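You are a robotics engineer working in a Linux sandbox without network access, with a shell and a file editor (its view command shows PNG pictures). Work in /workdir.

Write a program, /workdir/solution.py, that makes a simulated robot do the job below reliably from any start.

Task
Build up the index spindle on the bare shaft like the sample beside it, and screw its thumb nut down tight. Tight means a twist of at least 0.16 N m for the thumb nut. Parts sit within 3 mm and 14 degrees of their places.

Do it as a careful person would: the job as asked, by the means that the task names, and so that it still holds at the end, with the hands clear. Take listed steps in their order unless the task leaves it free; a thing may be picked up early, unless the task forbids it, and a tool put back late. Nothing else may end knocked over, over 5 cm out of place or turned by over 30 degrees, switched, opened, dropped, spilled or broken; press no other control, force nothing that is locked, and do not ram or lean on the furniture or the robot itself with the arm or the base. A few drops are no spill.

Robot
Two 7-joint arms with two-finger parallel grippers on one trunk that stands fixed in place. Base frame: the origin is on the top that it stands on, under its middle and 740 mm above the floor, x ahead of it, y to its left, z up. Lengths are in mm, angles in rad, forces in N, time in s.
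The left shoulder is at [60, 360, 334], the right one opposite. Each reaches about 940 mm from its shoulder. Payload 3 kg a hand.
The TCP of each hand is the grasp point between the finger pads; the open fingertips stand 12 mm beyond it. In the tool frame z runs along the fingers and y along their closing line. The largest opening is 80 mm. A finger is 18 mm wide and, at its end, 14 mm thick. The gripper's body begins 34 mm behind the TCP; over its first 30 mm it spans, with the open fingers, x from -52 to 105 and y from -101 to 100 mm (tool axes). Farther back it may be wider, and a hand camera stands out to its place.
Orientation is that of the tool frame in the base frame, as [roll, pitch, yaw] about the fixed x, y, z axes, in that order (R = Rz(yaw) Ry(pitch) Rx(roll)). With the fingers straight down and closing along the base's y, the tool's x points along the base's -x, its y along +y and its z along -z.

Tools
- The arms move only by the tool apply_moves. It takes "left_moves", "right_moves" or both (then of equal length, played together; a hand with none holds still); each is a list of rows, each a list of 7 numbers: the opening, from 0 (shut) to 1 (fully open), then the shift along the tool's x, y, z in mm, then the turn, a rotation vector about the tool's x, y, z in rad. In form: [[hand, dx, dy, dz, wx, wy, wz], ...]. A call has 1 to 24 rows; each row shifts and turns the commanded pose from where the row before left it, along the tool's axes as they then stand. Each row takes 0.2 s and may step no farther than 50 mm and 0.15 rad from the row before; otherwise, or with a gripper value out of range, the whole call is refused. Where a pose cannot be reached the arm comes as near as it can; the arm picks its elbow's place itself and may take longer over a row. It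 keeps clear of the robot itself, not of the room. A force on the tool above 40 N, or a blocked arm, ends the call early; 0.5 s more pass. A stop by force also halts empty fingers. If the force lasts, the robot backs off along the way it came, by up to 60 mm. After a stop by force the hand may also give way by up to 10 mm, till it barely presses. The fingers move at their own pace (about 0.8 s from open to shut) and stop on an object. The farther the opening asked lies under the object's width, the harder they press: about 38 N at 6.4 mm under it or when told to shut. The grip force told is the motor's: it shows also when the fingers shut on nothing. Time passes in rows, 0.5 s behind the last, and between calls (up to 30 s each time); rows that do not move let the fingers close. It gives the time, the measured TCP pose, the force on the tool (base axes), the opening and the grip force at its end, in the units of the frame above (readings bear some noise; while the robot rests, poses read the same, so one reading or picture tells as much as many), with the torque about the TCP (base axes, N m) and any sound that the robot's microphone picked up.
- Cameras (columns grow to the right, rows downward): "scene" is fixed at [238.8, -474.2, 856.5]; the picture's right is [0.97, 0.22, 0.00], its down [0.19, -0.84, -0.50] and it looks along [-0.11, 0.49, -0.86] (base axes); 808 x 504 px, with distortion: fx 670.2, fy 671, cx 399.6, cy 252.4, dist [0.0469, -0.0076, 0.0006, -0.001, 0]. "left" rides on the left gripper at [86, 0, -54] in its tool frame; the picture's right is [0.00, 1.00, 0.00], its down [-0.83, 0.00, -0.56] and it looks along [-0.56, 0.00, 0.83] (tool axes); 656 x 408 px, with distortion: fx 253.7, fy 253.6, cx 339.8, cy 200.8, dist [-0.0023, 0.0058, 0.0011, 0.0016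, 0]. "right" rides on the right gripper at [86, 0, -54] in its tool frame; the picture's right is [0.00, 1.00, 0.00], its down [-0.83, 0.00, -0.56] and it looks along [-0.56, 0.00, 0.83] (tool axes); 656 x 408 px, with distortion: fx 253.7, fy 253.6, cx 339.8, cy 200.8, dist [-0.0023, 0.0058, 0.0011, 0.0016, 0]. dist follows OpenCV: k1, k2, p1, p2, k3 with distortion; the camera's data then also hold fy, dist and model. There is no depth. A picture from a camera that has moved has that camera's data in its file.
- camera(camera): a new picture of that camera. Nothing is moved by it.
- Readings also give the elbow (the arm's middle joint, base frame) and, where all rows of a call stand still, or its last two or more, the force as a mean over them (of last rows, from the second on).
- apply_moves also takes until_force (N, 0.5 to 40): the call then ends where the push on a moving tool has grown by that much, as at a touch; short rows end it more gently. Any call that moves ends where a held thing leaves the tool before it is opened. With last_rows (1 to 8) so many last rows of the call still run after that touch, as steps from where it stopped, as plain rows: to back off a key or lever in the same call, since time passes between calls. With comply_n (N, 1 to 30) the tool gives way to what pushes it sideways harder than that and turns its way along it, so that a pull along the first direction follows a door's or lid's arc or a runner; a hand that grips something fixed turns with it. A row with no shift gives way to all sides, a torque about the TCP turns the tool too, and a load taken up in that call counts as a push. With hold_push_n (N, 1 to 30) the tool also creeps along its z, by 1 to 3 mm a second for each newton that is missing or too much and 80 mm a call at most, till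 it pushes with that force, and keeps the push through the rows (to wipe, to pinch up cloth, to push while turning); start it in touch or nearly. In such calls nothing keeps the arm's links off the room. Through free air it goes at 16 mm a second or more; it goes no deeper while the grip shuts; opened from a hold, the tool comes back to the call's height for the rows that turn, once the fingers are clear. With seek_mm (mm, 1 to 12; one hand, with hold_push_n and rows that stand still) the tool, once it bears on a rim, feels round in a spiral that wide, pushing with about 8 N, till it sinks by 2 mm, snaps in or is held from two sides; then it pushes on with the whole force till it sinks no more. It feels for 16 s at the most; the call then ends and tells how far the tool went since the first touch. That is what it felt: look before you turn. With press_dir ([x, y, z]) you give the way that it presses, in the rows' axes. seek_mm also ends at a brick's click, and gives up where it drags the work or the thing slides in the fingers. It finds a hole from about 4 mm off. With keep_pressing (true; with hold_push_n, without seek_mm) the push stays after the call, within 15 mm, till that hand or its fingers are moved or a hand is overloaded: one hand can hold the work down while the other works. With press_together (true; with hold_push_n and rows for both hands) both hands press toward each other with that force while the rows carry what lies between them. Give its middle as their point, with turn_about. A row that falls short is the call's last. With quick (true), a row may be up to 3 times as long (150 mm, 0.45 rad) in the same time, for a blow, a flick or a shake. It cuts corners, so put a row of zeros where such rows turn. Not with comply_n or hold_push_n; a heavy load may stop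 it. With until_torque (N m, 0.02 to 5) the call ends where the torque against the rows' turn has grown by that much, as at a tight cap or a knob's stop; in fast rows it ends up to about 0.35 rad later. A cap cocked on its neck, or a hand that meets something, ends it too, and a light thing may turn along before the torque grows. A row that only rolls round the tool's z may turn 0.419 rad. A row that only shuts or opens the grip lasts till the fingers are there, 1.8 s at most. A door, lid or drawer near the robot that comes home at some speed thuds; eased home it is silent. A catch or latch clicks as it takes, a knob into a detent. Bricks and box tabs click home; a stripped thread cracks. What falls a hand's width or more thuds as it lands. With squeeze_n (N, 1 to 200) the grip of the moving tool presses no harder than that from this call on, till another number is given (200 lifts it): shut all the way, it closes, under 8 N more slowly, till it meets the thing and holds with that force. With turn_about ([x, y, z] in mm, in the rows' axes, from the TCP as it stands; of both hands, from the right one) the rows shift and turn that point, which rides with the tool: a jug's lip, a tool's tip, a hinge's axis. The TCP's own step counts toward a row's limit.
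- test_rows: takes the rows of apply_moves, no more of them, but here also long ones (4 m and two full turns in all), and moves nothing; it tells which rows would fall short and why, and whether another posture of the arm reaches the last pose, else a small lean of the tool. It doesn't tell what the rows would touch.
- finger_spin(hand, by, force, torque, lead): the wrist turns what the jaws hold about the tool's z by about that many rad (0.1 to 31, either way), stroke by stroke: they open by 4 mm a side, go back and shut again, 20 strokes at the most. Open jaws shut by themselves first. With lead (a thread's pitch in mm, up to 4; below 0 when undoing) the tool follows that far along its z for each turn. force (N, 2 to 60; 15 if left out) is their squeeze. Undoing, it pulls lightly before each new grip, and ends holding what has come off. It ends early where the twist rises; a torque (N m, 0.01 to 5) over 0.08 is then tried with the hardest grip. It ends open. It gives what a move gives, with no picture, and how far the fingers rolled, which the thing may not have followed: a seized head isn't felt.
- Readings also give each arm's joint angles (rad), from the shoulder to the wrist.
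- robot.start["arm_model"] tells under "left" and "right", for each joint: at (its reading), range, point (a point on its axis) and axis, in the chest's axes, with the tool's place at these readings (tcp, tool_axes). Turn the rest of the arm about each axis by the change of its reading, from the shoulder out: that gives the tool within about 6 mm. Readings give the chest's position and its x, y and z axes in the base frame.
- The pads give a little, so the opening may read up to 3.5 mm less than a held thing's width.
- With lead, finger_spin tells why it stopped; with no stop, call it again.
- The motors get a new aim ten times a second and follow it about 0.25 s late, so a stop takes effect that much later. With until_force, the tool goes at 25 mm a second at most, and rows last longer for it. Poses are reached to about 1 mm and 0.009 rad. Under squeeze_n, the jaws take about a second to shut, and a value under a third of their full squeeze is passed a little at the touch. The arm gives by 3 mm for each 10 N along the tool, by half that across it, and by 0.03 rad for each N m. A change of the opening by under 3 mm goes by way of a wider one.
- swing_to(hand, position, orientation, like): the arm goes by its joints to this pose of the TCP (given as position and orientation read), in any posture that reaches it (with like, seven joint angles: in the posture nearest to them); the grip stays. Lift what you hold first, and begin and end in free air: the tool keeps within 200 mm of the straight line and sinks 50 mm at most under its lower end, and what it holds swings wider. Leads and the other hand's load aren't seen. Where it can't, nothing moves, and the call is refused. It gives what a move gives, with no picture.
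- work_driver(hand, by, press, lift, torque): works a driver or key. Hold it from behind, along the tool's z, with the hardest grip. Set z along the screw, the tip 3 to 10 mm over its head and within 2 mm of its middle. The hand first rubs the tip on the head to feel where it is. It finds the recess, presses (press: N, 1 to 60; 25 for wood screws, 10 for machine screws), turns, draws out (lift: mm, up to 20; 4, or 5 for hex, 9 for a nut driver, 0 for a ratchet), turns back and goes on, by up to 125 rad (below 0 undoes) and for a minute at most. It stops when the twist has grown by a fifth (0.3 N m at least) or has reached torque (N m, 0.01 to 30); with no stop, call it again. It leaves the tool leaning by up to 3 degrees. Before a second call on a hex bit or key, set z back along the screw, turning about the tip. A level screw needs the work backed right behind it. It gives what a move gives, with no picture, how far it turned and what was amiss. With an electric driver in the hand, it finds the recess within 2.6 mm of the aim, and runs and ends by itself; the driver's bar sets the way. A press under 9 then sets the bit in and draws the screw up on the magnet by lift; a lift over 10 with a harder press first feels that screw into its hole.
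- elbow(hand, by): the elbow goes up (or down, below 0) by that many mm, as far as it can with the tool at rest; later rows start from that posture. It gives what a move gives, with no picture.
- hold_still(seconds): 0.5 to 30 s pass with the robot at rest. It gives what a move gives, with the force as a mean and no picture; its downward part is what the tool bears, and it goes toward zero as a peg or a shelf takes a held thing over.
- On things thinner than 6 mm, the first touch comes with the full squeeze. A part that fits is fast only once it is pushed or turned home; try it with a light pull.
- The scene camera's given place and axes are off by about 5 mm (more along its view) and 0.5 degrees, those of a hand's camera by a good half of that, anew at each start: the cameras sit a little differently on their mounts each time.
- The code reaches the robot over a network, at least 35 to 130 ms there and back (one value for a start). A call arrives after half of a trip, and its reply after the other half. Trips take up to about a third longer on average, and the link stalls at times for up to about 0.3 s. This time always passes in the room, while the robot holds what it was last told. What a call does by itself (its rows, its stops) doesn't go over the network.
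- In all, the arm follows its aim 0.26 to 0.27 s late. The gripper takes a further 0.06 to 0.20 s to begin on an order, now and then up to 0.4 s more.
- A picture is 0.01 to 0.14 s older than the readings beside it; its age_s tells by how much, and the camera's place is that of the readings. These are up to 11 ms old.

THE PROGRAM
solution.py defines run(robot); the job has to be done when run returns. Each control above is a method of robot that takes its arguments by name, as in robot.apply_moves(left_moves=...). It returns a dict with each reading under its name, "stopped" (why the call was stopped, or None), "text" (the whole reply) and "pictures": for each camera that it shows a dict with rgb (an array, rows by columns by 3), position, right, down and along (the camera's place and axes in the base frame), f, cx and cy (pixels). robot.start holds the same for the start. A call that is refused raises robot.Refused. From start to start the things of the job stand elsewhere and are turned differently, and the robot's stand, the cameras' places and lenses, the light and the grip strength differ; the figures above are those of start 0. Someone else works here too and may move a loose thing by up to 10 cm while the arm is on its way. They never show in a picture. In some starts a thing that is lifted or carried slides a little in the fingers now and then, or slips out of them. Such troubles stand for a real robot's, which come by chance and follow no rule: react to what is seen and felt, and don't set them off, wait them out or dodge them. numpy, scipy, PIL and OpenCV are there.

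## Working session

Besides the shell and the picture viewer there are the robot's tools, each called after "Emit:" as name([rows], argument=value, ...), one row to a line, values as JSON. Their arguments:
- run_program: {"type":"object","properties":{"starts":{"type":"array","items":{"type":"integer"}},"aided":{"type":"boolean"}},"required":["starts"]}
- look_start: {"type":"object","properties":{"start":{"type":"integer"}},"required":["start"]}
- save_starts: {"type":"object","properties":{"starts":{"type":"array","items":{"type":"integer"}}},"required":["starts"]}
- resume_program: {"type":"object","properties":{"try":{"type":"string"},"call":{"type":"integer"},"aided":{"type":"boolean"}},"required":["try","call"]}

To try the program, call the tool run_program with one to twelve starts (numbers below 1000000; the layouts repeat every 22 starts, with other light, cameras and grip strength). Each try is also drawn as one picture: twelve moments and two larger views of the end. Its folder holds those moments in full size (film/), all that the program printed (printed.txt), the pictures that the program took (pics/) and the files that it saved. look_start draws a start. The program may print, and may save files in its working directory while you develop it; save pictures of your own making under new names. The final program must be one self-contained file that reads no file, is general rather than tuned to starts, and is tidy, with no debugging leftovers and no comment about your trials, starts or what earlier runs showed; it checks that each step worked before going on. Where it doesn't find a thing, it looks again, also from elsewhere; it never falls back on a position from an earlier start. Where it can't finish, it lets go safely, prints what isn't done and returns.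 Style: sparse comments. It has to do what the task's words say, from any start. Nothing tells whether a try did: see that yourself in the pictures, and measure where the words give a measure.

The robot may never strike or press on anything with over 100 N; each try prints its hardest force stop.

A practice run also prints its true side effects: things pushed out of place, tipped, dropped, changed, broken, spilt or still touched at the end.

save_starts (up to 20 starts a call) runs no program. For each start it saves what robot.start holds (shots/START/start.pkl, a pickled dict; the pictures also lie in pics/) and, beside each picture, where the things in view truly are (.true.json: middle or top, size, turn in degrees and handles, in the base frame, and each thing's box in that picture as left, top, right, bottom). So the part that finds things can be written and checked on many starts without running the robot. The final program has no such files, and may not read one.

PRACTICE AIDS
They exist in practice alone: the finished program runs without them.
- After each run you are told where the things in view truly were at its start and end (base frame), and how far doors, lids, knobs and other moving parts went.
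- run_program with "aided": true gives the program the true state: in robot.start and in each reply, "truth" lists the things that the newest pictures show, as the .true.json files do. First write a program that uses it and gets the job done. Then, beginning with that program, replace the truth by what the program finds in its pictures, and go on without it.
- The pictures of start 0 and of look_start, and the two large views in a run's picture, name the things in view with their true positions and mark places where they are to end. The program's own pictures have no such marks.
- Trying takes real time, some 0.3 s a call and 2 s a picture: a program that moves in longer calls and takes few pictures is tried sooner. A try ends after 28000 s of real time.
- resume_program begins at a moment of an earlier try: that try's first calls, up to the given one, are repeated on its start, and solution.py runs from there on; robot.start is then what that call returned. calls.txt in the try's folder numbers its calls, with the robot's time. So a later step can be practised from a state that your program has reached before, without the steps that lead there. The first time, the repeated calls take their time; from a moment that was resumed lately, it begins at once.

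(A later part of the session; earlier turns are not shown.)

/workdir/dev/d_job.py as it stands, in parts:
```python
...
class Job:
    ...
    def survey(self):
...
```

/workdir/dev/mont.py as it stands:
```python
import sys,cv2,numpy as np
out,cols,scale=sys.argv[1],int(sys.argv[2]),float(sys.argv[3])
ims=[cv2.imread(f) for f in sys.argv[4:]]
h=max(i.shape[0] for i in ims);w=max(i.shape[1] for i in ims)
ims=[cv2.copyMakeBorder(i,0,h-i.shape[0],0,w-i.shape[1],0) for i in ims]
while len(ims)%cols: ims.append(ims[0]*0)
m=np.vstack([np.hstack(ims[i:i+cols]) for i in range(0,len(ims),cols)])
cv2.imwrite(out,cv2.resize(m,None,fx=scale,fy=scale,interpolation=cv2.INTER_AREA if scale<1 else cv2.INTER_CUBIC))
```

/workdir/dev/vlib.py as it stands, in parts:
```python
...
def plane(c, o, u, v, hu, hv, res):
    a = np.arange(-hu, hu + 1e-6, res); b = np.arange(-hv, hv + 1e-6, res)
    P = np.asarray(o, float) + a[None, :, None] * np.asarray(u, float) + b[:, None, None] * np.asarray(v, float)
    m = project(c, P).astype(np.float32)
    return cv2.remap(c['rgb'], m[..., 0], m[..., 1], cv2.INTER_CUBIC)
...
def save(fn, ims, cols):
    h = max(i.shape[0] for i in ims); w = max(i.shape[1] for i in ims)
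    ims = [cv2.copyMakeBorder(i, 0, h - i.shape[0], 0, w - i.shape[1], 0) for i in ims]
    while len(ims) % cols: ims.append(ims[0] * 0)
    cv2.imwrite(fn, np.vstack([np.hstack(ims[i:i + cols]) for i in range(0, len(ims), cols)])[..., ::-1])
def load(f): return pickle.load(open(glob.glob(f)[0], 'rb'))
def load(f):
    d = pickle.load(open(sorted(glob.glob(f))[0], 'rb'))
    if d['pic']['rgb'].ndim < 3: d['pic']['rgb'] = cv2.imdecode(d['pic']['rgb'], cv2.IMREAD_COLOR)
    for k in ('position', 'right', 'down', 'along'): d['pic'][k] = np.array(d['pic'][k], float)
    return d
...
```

View /workdir/runs/018_start5/film.png

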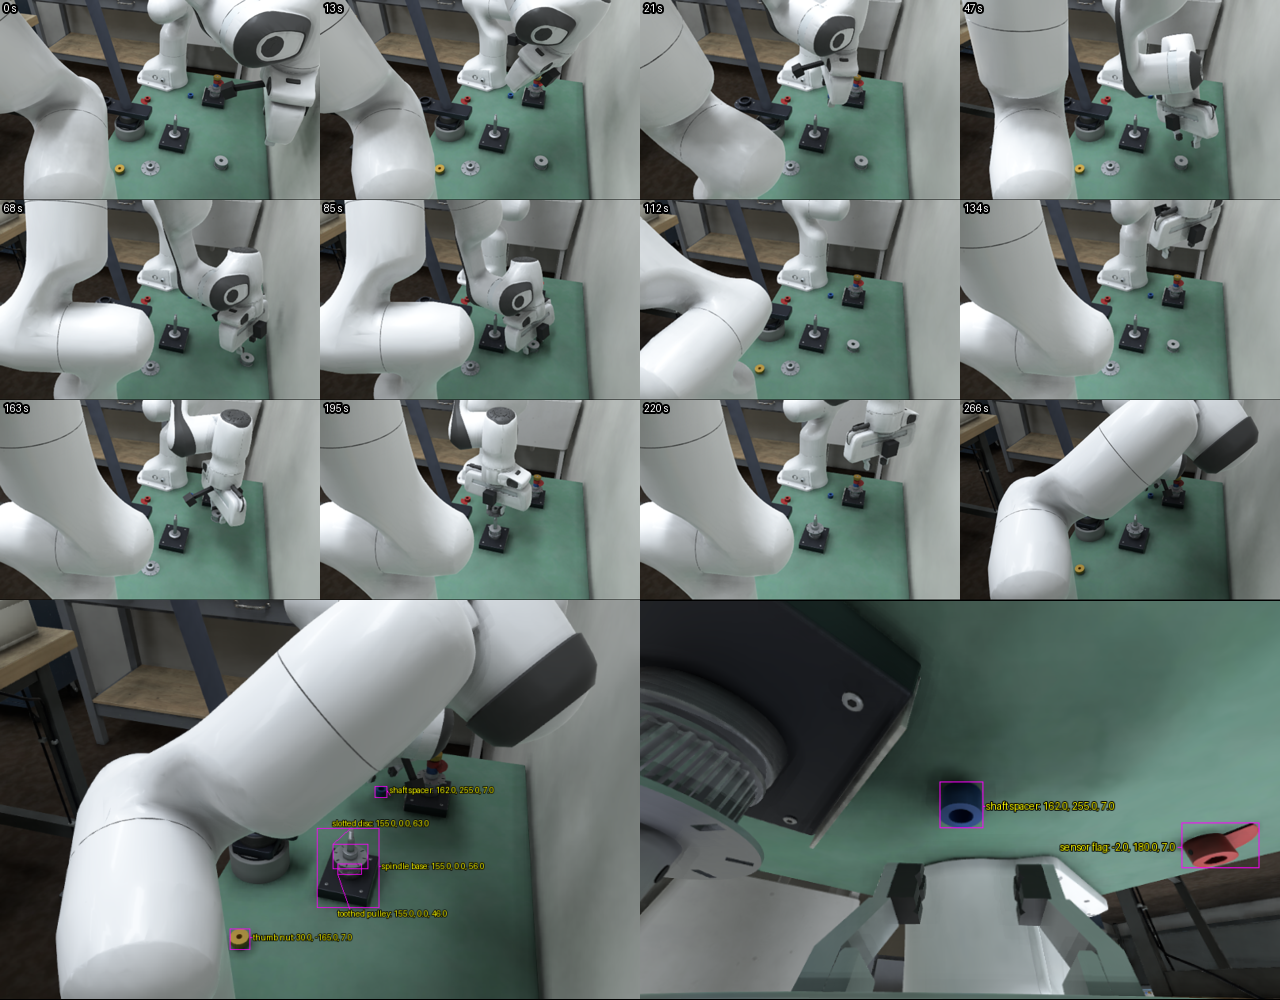

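```bash
cd /workdir; tail -16 runs/018_start5/calls.txt; grep -v "^\s*$" runs/018_start5/printed.txt | tail -5 | cut -c1-300; ls runs/018_start5/*.pkl | tail -3; ls runs/018_start18/*.pkl | tail -8;  ls runs/018_start21/*.pkl | tail -6; python3 dev/mont.py /tmp/m.png 2 1 $(ls runs/018_start18/pics/*.png | tail -4) $(ls runs/018_start21/pics/*.png | tail -2)
```

```text
142 250.1 s swing_to
143 251.7 s swing_to
144 252.8 s swing_to
145 253.9 s swing_to
146 255.3 s swing_to
147 256.7 s swing_to
148 258.0 s swing_to
149 259.3 s swing_to
150 260.6 s swing_to
151 260.7 s camera
152 261.0 s test_rows
153 262.0 s apply_moves
154 262.9 s apply_moves
155 263.7 s apply_moves
156 264.8 s apply_moves
157 265.8 s apply_moves
177 disc [ 112. -129.    0.] left merit 20 pitch 0.00 direct 0s
205 spacer [162. 255.   0.] right merit 7 pitch -0.29 [281.5   0.    0. ] 9s
265 BLOCKED .0], [0.0, 1.0, 0.0], [0.0, 0.0, 1.0]]
stopped in row 2 (right hand): the force on the tool changed by as much as was asked; the commanded pose now lies on the row's line, as far along as the tool got
STUCK no plan spacer
runs/018_start5/p034_disc_rel.pkl
runs/018_start5/p035_disc_after.pkl
runs/018_start5/p036_spacer_hover.pkl
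runs/018_start18/p042_spacer_rel.pkl
runs/018_start18/p043_spacer_after.pkl
runs/018_start18/p044_flag_hover.pkl
runs/018_start18/p045_flag_shut.pkl
runs/018_start18/p046_flag_up.pkl
runs/018_start18/p047_lost.pkl
runs/018_start18/p048_lost.pkl
runs/018_start18/p049_flag_hover.pkl
runs/018_start21/p025_lost.pkl
runs/018_start21/p026_calleft.pkl
runs/018_start21/p027_calleft.pkl
runs/018_start21/p028_calleft.pkl
runs/018_start21/p029_calleft.pkl
runs/018_start21/p030_disc_hover.pkl
```

View /tmp/m.png

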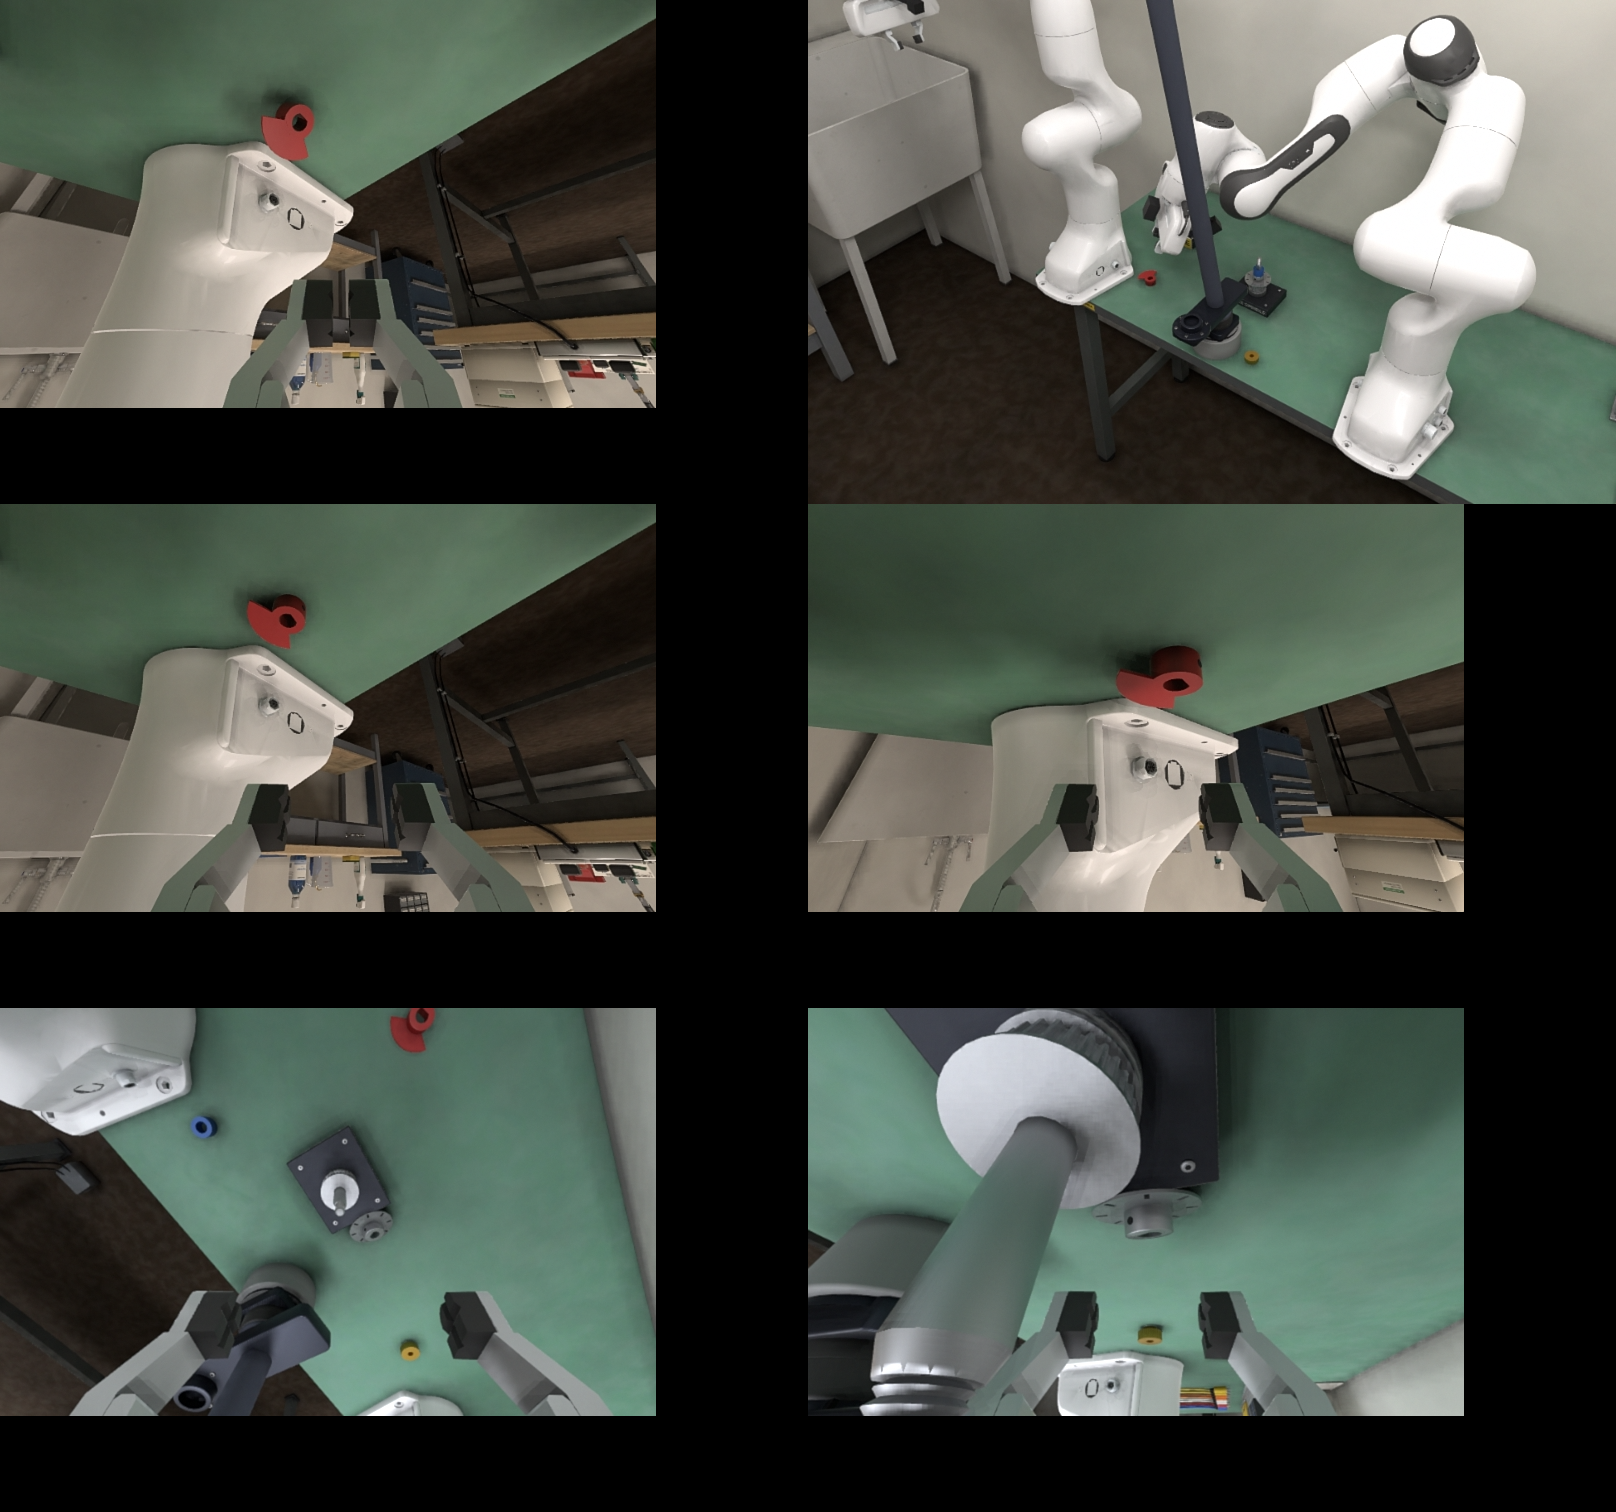

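```bash
cd /workdir/dev
cat > /tmp/v.py <<'E'
import sys; sys.path.insert(0,'/workdir/dev')
from vlib import *
ims=[]
for s in ('018_start5','018_start18','018_start3','018_start6'):
  for f in sorted(glob.glob(f'/workdir/runs/{s}/p00*survey.pkl')):
    d=load(f); ims.append(plane(d['pic'],[200,0,20],[0,-1,0],[-1,0,0],440,280,1.6))
save('/tmp/m.png',ims,3)
E
python3 /tmp/v.py
```

```text
(no output)
```

View /tmp/m.png

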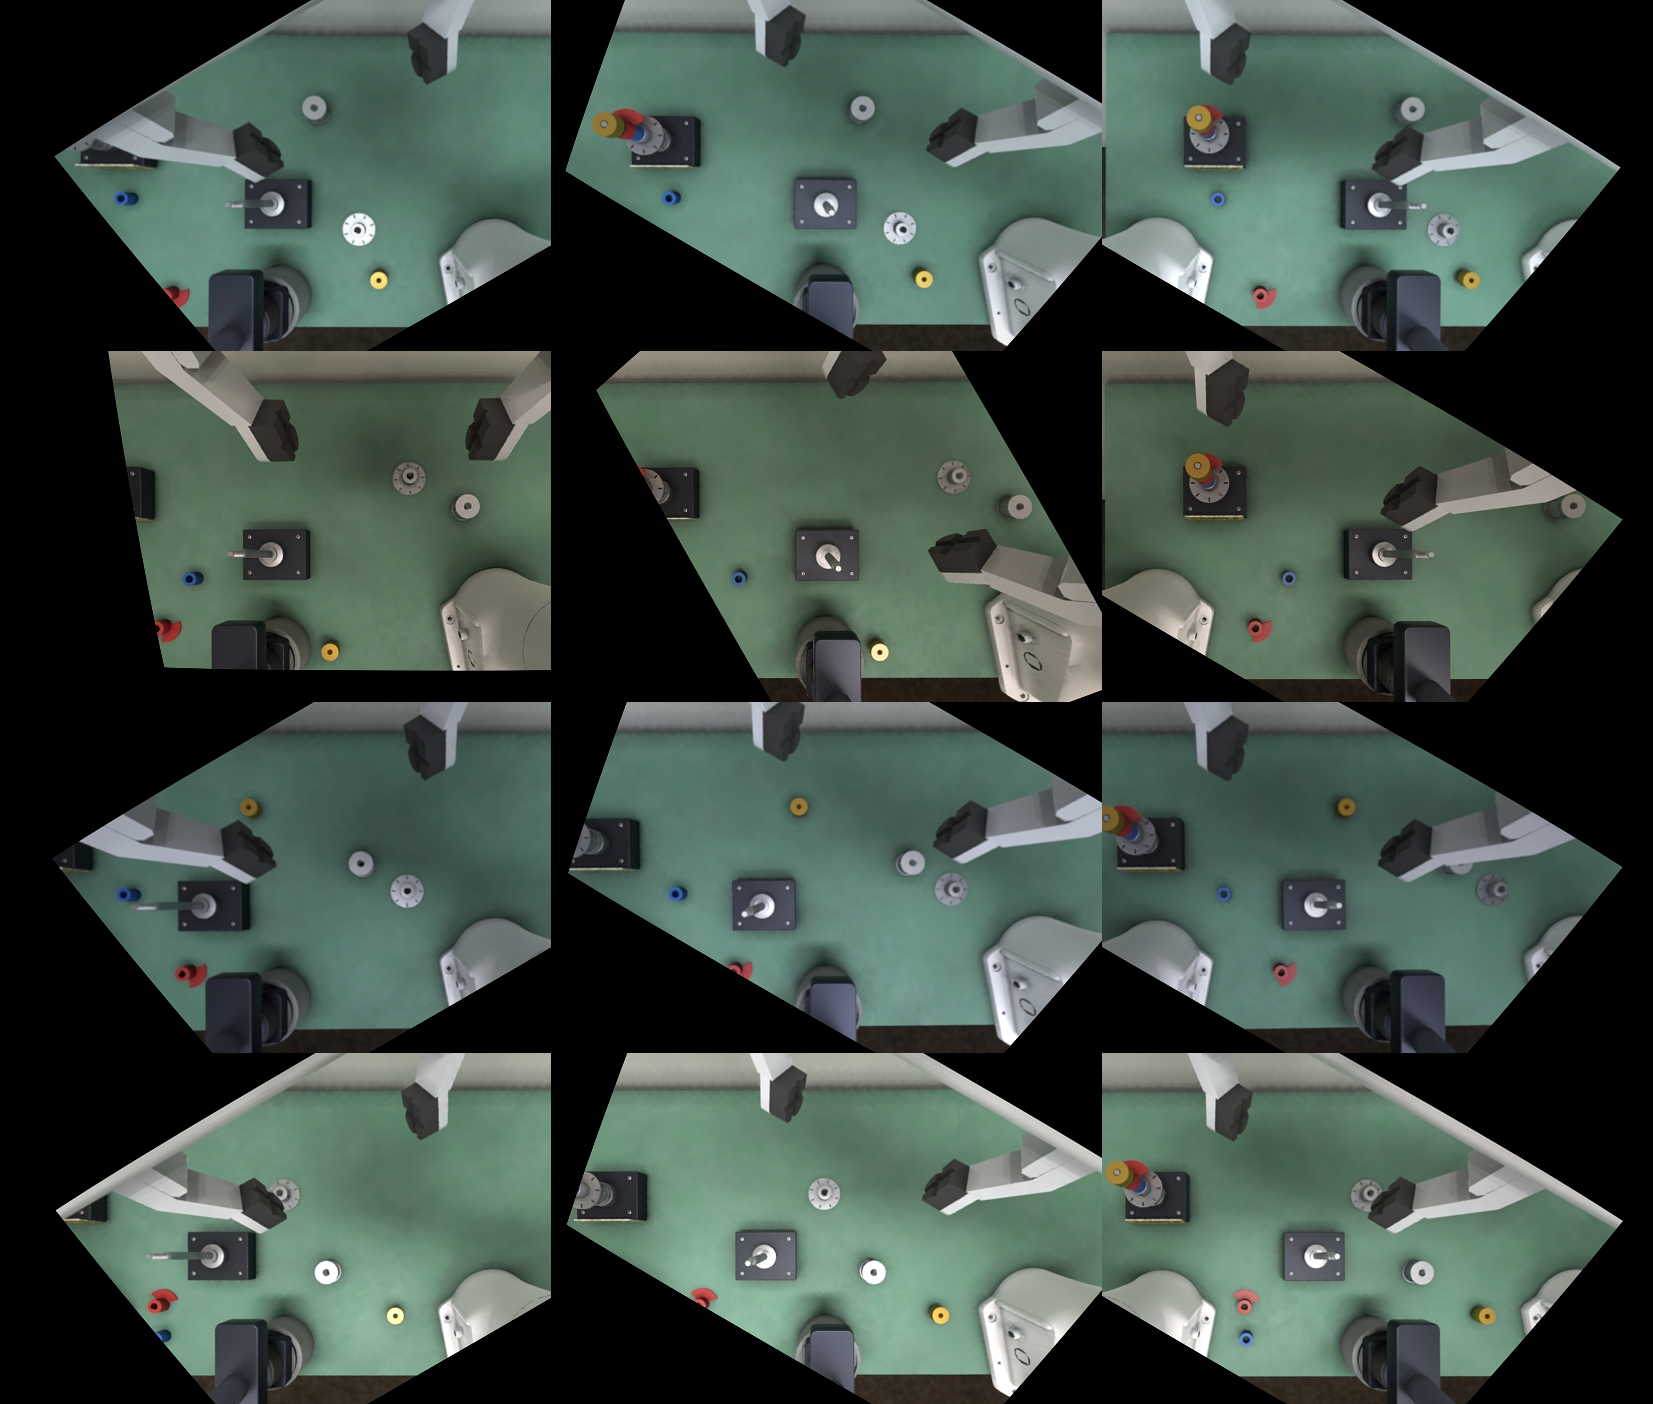

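```bash
cd /workdir/dev; ls -la; cat s_kin.py
```

```text
total 160
drwxr-xr-x 2 agent agent  4096 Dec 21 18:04 .
drwxr-xr-x 7 agent agent  4096 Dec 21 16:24 ..
-rw-r--r-- 1 agent agent   588 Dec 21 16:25 crop.py
-rw-r--r-- 1 agent agent  9231 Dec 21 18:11 d_job.py
-rw-r--r-- 1 agent agent  1161 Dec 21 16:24 e1.py
-rw-r--r-- 1 agent agent  1020 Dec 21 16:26 e2.py
-rw-r--r-- 1 agent agent   923 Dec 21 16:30 e3.py
-rw-r--r-- 1 agent agent  1144 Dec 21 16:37 e4.py
-rw-r--r-- 1 agent agent  2422 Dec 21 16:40 e5.py
-rw-r--r-- 1 agent agent  1593 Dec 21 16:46 e6.py
-rw-r--r-- 1 agent agent  1239 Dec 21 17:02 e7.py
-rw-r--r-- 1 agent agent   944 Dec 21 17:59 e8.py
-rw-r--r-- 1 agent agent   951 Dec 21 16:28 kin0.py
-rw-r--r-- 1 agent agent  5273 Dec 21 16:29 kin1.py
-rw-r--r-- 1 agent agent   496 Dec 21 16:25 mont.py
-rw-r--r-- 1 agent agent  1336 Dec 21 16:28 ov.py
-rw-r--r-- 1 agent agent  3496 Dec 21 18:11 s_arm.py
-rw-r--r-- 1 agent agent 11824 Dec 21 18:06 s_kin.py
-rw-r--r-- 1 agent agent 10448 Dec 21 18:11 s_plan.py
-rw-r--r-- 1 agent agent  1252 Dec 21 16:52 s_reach.py
-rw-r--r-- 1 agent agent   921 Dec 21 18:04 t_hard.py
-rw-r--r-- 1 agent agent  1398 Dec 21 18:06 t_plan.py
-rw-r--r-- 1 agent agent  1655 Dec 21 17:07 t_probe.py
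-rw-r--r-- 1 agent agent  1250 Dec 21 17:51 t_probe2.py
-rw-r--r-- 1 agent agent  1402 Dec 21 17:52 t_probe3.py
-rw-r--r-- 1 agent agent  1671 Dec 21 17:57 t_probe4.py
-rw-r--r-- 1 agent agent  2234 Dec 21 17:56 t_probe5.py
-rw-r--r-- 1 agent agent   495 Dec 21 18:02 t_probe6.py
-rw-r--r-- 1 agent agent  1894 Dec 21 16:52 t_reach.py
-rw-r--r-- 1 agent agent  2373 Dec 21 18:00 vlib.py
-rw-r--r-- 1 agent agent  3668 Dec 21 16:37 x2.py
-rw-r--r-- 1 agent agent  2133 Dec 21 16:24 xlib.py
"""Builds the index spindle like its sample and tightens the thumb nut."""
from dataclasses import dataclass
from itertools import product

import cv2
import numpy as np
from scipy import ndimage
from scipy.optimize import least_squares
from scipy.spatial.transform import Rotation

# ---------------------------------------------------------------- arm model

HANDS = ("left", "right")
OTHER = {"left": "right", "right": "left"}
SIDE = {"left": 1.0, "right": -1.0}
SHOULDER = {h: np.array([60.0, 360.0 * SIDE[h], 334.0]) for h in HANDS}
SIGN = {"left": np.array([-1.0, 1, -1, 1, -1, 1, -1]), "right": np.ones(7)}
Q_LO = np.array([-2.862, -1.728, -2.862, 0.105, -2.862, -0.576, -3.648])
Q_HI = np.array([2.862, 1.728, 2.862, 3.037, 2.862, 3.124, 2.077])
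LEVER = np.array([500.0, 550, 400, 500, 220, 240, 110])
UPPER = np.array([82.5, 0, 316])
FORE = np.array([-82.5, 0, 384])
WRIST_OFFSET, TOOL_LENGTH = 88.0, 207.0
CAMERA_AT = np.array([86.0, 0, -54])
UP = np.array([0.0, 0, 1])
PARK = np.array([-1.57, 0.1, 0, 1.75, 0, 1.6, 0])


def rot(axis, angle):
    c, s = np.cos(angle), np.sin(angle)
    i, j = (axis + 1) % 3, (axis + 2) % 3
    R = np.zeros(np.shape(angle) + (3, 3))
    R[..., axis, axis] = 1
    R[..., i, i] = R[..., j, j] = c
    R[..., i, j], R[..., j, i] = -s, s
    return R


def wrap(angle):
    return (angle + np.pi) % (2 * np.pi) - np.pi


def rotvec(R):
    return Rotation.from_matrix(R).as_rotvec()


def turned(vector):
    return Rotation.from_rotvec(vector).as_matrix()


def tool_axes(yaw, pitch=0.0):
    """Fingers down, the camera looking toward `yaw`; a positive pitch raises the camera."""
    return rot(2, yaw) @ np.diag([-1.0, 1, -1]) @ rot(1, pitch)


def forward(hand, q):
    """Axes and origins of the links; the last of each is the tool's."""
    a = np.asarray(q, float) * SIGN[hand]
    R = [rot(2, a[..., 0])]
    for j in range(1, 7):
        R.append(R[-1] @ rot(1 if j % 2 else 2, a[..., j]))
    shoulder = np.broadcast_to(SHOULDER[hand], a.shape[:-1] + (3,))
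    elbow = shoulder + R[2] @ UPPER
    wrist = elbow + R[3] @ FORE
    flange = wrist - WRIST_OFFSET * R[5][..., 0]
    return R, [shoulder, shoulder, elbow, elbow, wrist, flange, flange + TOOL_LENGTH * R[6][..., 2]]


def tool_pose(hand, q):
    R, at = forward(hand, q)
    return at[6], R[6]


def limit_room(q):
    return np.minimum(q - Q_LO, Q_HI - q).min(-1)


def postures(hand, p, R, step=0.05):
    """All joint solutions for a tool pose, sampled along the last joint."""
    q7 = np.arange(Q_LO[6], Q_HI[6], step) * SIGN[hand][6]
    R6 = R @ rot(2, -q7)
    wrist = p - TOOL_LENGTH * R[:, 2] + WRIST_OFFSET * R6[:, :, 0]
    v = np.einsum("nji,nj->ni", R6, SHOULDER[hand] - wrist)
    a, b = np.linalg.norm(UPPER), np.linalg.norm(FORE)
    c = (a * a + b * b - (v * v).sum(1)) / (2 * a * b)
    q4 = np.pi + np.arcsin(UPPER[0] / a) - np.arcsin(FORE[0] / b) - np.arccos(np.clip(c, -1, 1))
    u = -FORE - rot(1, -q4) @ UPPER
    sine = -v[:, 1] / u[:, 0]
    real = (abs(c) < 1) & (abs(sine) < 1)
    first = np.arcsin(np.clip(sine, -1, 1))
    middle, found = (Q_LO + Q_HI) / 2, []
    for q5 in (first, np.pi - first):
        q6 = np.arctan2(u[:, 0] * np.cos(q5), u[:, 2]) - np.arctan2(v[:, 0], v[:, 2])
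        R3 = R6 @ rot(1, -q6) @ rot(2, -q5) @ rot(1, -q4)
        for s in (1, -1):
            q1 = np.arctan2(s * R3[:, 1, 2], s * R3[:, 0, 2])
            q2 = s * np.arccos(np.clip(R3[:, 2, 2], -1, 1))
            q3 = np.arctan2(s * R3[:, 2, 1], -s * R3[:, 2, 0])
            q = wrap(np.stack([q1, q2, q3, q4, q5, q6, q7], 1) * SIGN[hand] - middle) + middle
            found.append(q[real & (limit_room(q) > 0)])
    return np.concatenate(found)


def follow(hand, q, p, R, rounds=4):
    """The joints after a short tool move to (p, R) with the least joint motion."""
    q = np.array(q, float)
    for _ in range(rounds):
        axes, at = forward(hand, q)
        w = np.stack([axes[j][..., 1 if j % 2 else 2] * SIGN[hand][j] for j in range(7)], -2)
        pivots = np.stack([at[j] for j in (0, 0, 0, 2, 4, 4, 5)], -2)
        J = np.concatenate([np.cross(w, at[6][..., None, :] - pivots) / 300, w], -1)
        spin = 0.5 * np.cross(np.swapaxes(axes[6], -1, -2), np.swapaxes(R, -1, -2)).sum(-2)
        error = np.concatenate([(p - at[6]) / 300, spin], -1)
        gram = np.swapaxes(J, -1, -2) @ J + 1e-4 * np.eye(6)
        q = q + (J @ np.linalg.solve(gram, error[..., None]))[..., 0]
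    return q


# ---------------------------------------------------------------- clearance and paths

def ball_row(a, b, n, radius):
    return [[*c, radius] for c in np.linspace(a, b, n)]


LINK_BALLS = [np.array(b, float) for b in (
    [[0, -75, 0, 56], [0, -45, -70, 56], [0, 0, 0, 58]],
    [[0, 75, 0, 56], [0, 45, 70, 56]] + ball_row([0, 0, 120], [0, 0, 240], 3, 58),
    ball_row([0, -57, 0], [0, 57, 0], 3, 57) + [[-50, 35, -45, 57]],
    [[-50, -35, 45, 57]] + ball_row([-82.5, 0, 90], [-82.5, 0, 180], 3, 57),
    [[0, 40, -160, 45], [0, 72, -115, 35], [0, 85, -65, 34], [0, 78, 0, 53], [0, 15, 0, 52]],
    [[0, 0, -35, 50], [45, 0, -15, 50], [88, -8, 0, 50], [0, 0, 25, 48]],
    [[0, 0, -135, 46], [45, -45, -135, 26], [45, 45, -135, 26], [-36, 0, -62, 22], [92, 0, -64, 20], [0, 0, -8, 30]]
    + ball_row([0, -72, -65], [0, 72, -65], 5, 34))]
RADII = np.concatenate([b[:, 3] for b in LINK_BALLS])
LINK = np.concatenate([[j] * len(b) for j, b in enumerate(LINK_BALLS)])
HAND_BODY = np.array(
    [[0, 0, -150, 46], [45, -45, -135, 26], [45, 45, -135, 26], [0, 0, -100, 32], [92, 0, -64, 19]]
    + [[28 * np.cos(a), 28 * np.sin(a), -125, 17] for a in np.arange(8) * np.pi / 4]
    + ball_row([36, 0, -93], [70, 0, -77], 4, 8) + ball_row([0, 30, -84], [0, 72, -84], 3, 24)
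    + [b for x in (-12, 12) for b in ball_row([x, -95, -40], [x, 95, -40], 17, 6)]
    + [b for z in (-52, -69, -86) for b in ball_row([0, -84, z], [0, 84, z], 11, 18.5)]
    + [[-45, y, z, 9] for y in (-10, 10) for z in (-52, -64, -76)])
FINGER = np.array([[x, y, z, 6.5] for x in (-3.5, 3.5) for y, z in ((7, 6), (7, -3), (13, -14), (20, -26))])
POLE, PLATE = (0, 0, 19, 2000), ([-105, -26, 86], [73, 26, 110])
FEET = [(0, 0, 51, 47), (0, 0, 47, 66), (0, 0, 33, 90)] + [post for x, y, _ in SHOULDER.values() for post in (
    (x, y, 105, 151), (x, y, 66, 334), (x - 62, y, 0, 16, (93, 95)), (x - 60, y, 0, 75, (80, 80)))]


def hand_balls(opening):
    finger = FINGER + [0, opening / 2, 0, 0]
    return np.vstack([HAND_BODY, finger, finger * [1, -1, 1, 1]])


def arm_balls(hand, q):
    R, at = forward(hand, np.atleast_2d(q))
    return np.concatenate([at[j][:, None] + b[:, :3] @ R[j].transpose(0, 2, 1) for j, b in enumerate(LINK_BALLS)], 1)


def to_post(c, x, y, radius, top, half=(0, 0), yaw=0.0):
    """Distance to an upright cylinder, or to a slab with the given half sides and rounded by `radius`."""
    across = c[..., :2] - (x, y)
    if any(half):
        across = np.maximum(abs(across @ rot(2, yaw)[:2, :2]) - half, 0)
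    side, above = np.hypot(across[..., 0], across[..., 1]) - radius, c[..., 2] - top
    return np.hypot(np.maximum(side, 0), np.maximum(above, 0)) + np.minimum(np.maximum(side, above), 0)


def to_box(c, low, high):
    d = np.maximum(low - c, c - np.array(high))
    return np.linalg.norm(np.maximum(d, 0), axis=-1) + np.minimum(d.max(-1), 0)


def between_balls(a, ra, b, rb):
    square = (a * a).sum(-1)[..., None] + (b * b).sum(-1)[..., None, :] - 2 * a @ np.swapaxes(b, -1, -2)
    return (np.sqrt(np.maximum(square, 0)) - ra[:, None] - rb).min((-1, -2))


class Space:
    """What one arm has to keep clear of: the room, the robot and the things (see to_post)."""

    def __init__(self, hand, other_q, wall, things, opening):
        self.hand, self.wall, self.things, self.balls = hand, wall, things, hand_balls(opening)
        other = arm_balls(OTHER[hand], other_q)[0]
        near = abs(other[:, 1]) < 560
        self.other, self.other_radii = other[near], RADII[near]

    def cell(self, c):
        """Distance to the wall, the robot's post and the room's far sides."""
        return np.minimum.reduce([self.wall - c[..., 0], c[..., 0] + 400, 1000 - abs(c[..., 1]), to_post(c, *POLE),
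                                  np.maximum(540 - abs(c[..., 1]), c[..., 2] - 330), to_box(c, *PLATE)])

    def hand_room(self, p, R):
        c = p[..., None, :] + self.balls[:, :3] @ np.swapaxes(R, -1, -2)
        floor = c[..., 2] + 99 * (np.arange(len(self.balls)) >= len(HAND_BODY))
        d = np.minimum.reduce([self.cell(c), floor] + [to_post(c, *post) for post in FEET + self.things])
        return (d - self.balls[:, 3]).min(-1)

    def arm_room(self, q):
        """The least distance of the arm above the hand to anything, with some allowance."""
        c = arm_balls(self.hand, q)
        upper, near, far = (LINK >= 1) & (LINK <= 5), LINK <= 1, LINK >= 4
        columns = [to_post(c[:, far], x, y, 58, z) for x, y, z in SHOULDER.values()]
        return np.minimum.reduce([
            (np.minimum(self.cell(c[:, upper]), c[:, upper, 2] - 100) - RADII[upper]).min(1) - 8,
            (np.minimum(*columns) - RADII[far]).min(1) - 4,
            between_balls(c[:, far], RADII[far], c[:, near], RADII[near]),
            between_balls(c[:, LINK >= 2], RADII[LINK >= 2], self.other, self.other_radii) - 13])

    def travel_room(self, q):
        """The least distance to anything, with the tool well above the bench and the joints off their limits."""
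        p, R = tool_pose(self.hand, q)
        return np.minimum.reduce([self.hand_room(p, R), self.arm_room(q), p[:, 2] - 45, 400 * limit_room(q) + 10])


def joint_distance(a, b):
    return np.linalg.norm((a - b) * LEVER, axis=-1)


def plan_path(space, start, goal, rng, margin=22.0, effort=500):
    """Joint waypoints from start to goal (two growing trees, then shortcuts), or None."""
    ends = np.array([start, goal])
    at_ends = space.travel_room(ends) - 2

    def free_part(a, b):
        q = np.linspace(a, b, int(joint_distance(a, b) / 14) + 2)[1:]
        need = np.minimum(margin, (at_ends + 0.06 * joint_distance(q[:, None], ends)).min(1))
        bad = np.flatnonzero(space.travel_room(q) < need)
        return (b, True) if not len(bad) else (q[bad[0] - 3] if bad[0] >= 5 else None, False)

    def sample():
        if rng.random() < 0.5:
            p = rng.uniform([100, -300, 150], [380, 300, 520])
            q = postures(space.hand, p, tool_axes(rng.uniform(-np.pi, np.pi)), 0.15)
            if len(q):
                return q[np.argmin(joint_distance(q, ends[rng.integers(2)]) + rng.uniform(0, 900, len(q)))]
        q = start + rng.random() * (goal - start) + rng.normal(size=7) * rng.uniform(0.1, 0.8)
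        return np.clip(q, Q_LO + 0.05, Q_HI - 0.05)

    def grow(tree, target):
        nearest = min(tree, key=lambda branch: joint_distance(branch[-1], target))
        q, arrived = free_part(nearest[-1], target)
        if q is not None:
            tree.append(nearest + [q])
        return q, arrived

    if free_part(start, goal)[1]:
        return [start, goal]
    trees = [[start]], [[goal]]
    for n in range(effort):
        q, _ = grow(trees[n % 2], sample())
        if q is not None and grow(trees[1 - n % 2], q)[1]:
            path = trees[0][-1] + trees[1][-1][-2::-1]
            break
    else:
        return None
    for _ in range(40):
        if len(path) < 3:
            break
        i, j = sorted(rng.choice(len(path) - 1, 2, replace=False))
        a, b = (path[k] + rng.random() * (path[k + 1] - path[k]) for k in (i, j))
        if free_part(a, b)[1]:
            path = path[:i + 1] + [a, b] + path[j + 1:]
    short = [path.pop(0)]
    while path:
        k = next((k for k in range(len(path) - 1, 0, -1) if free_part(short[-1], path[k])[1]), 0)
        short.append(path[k])
        path = path[k + 1:]
    return short
```

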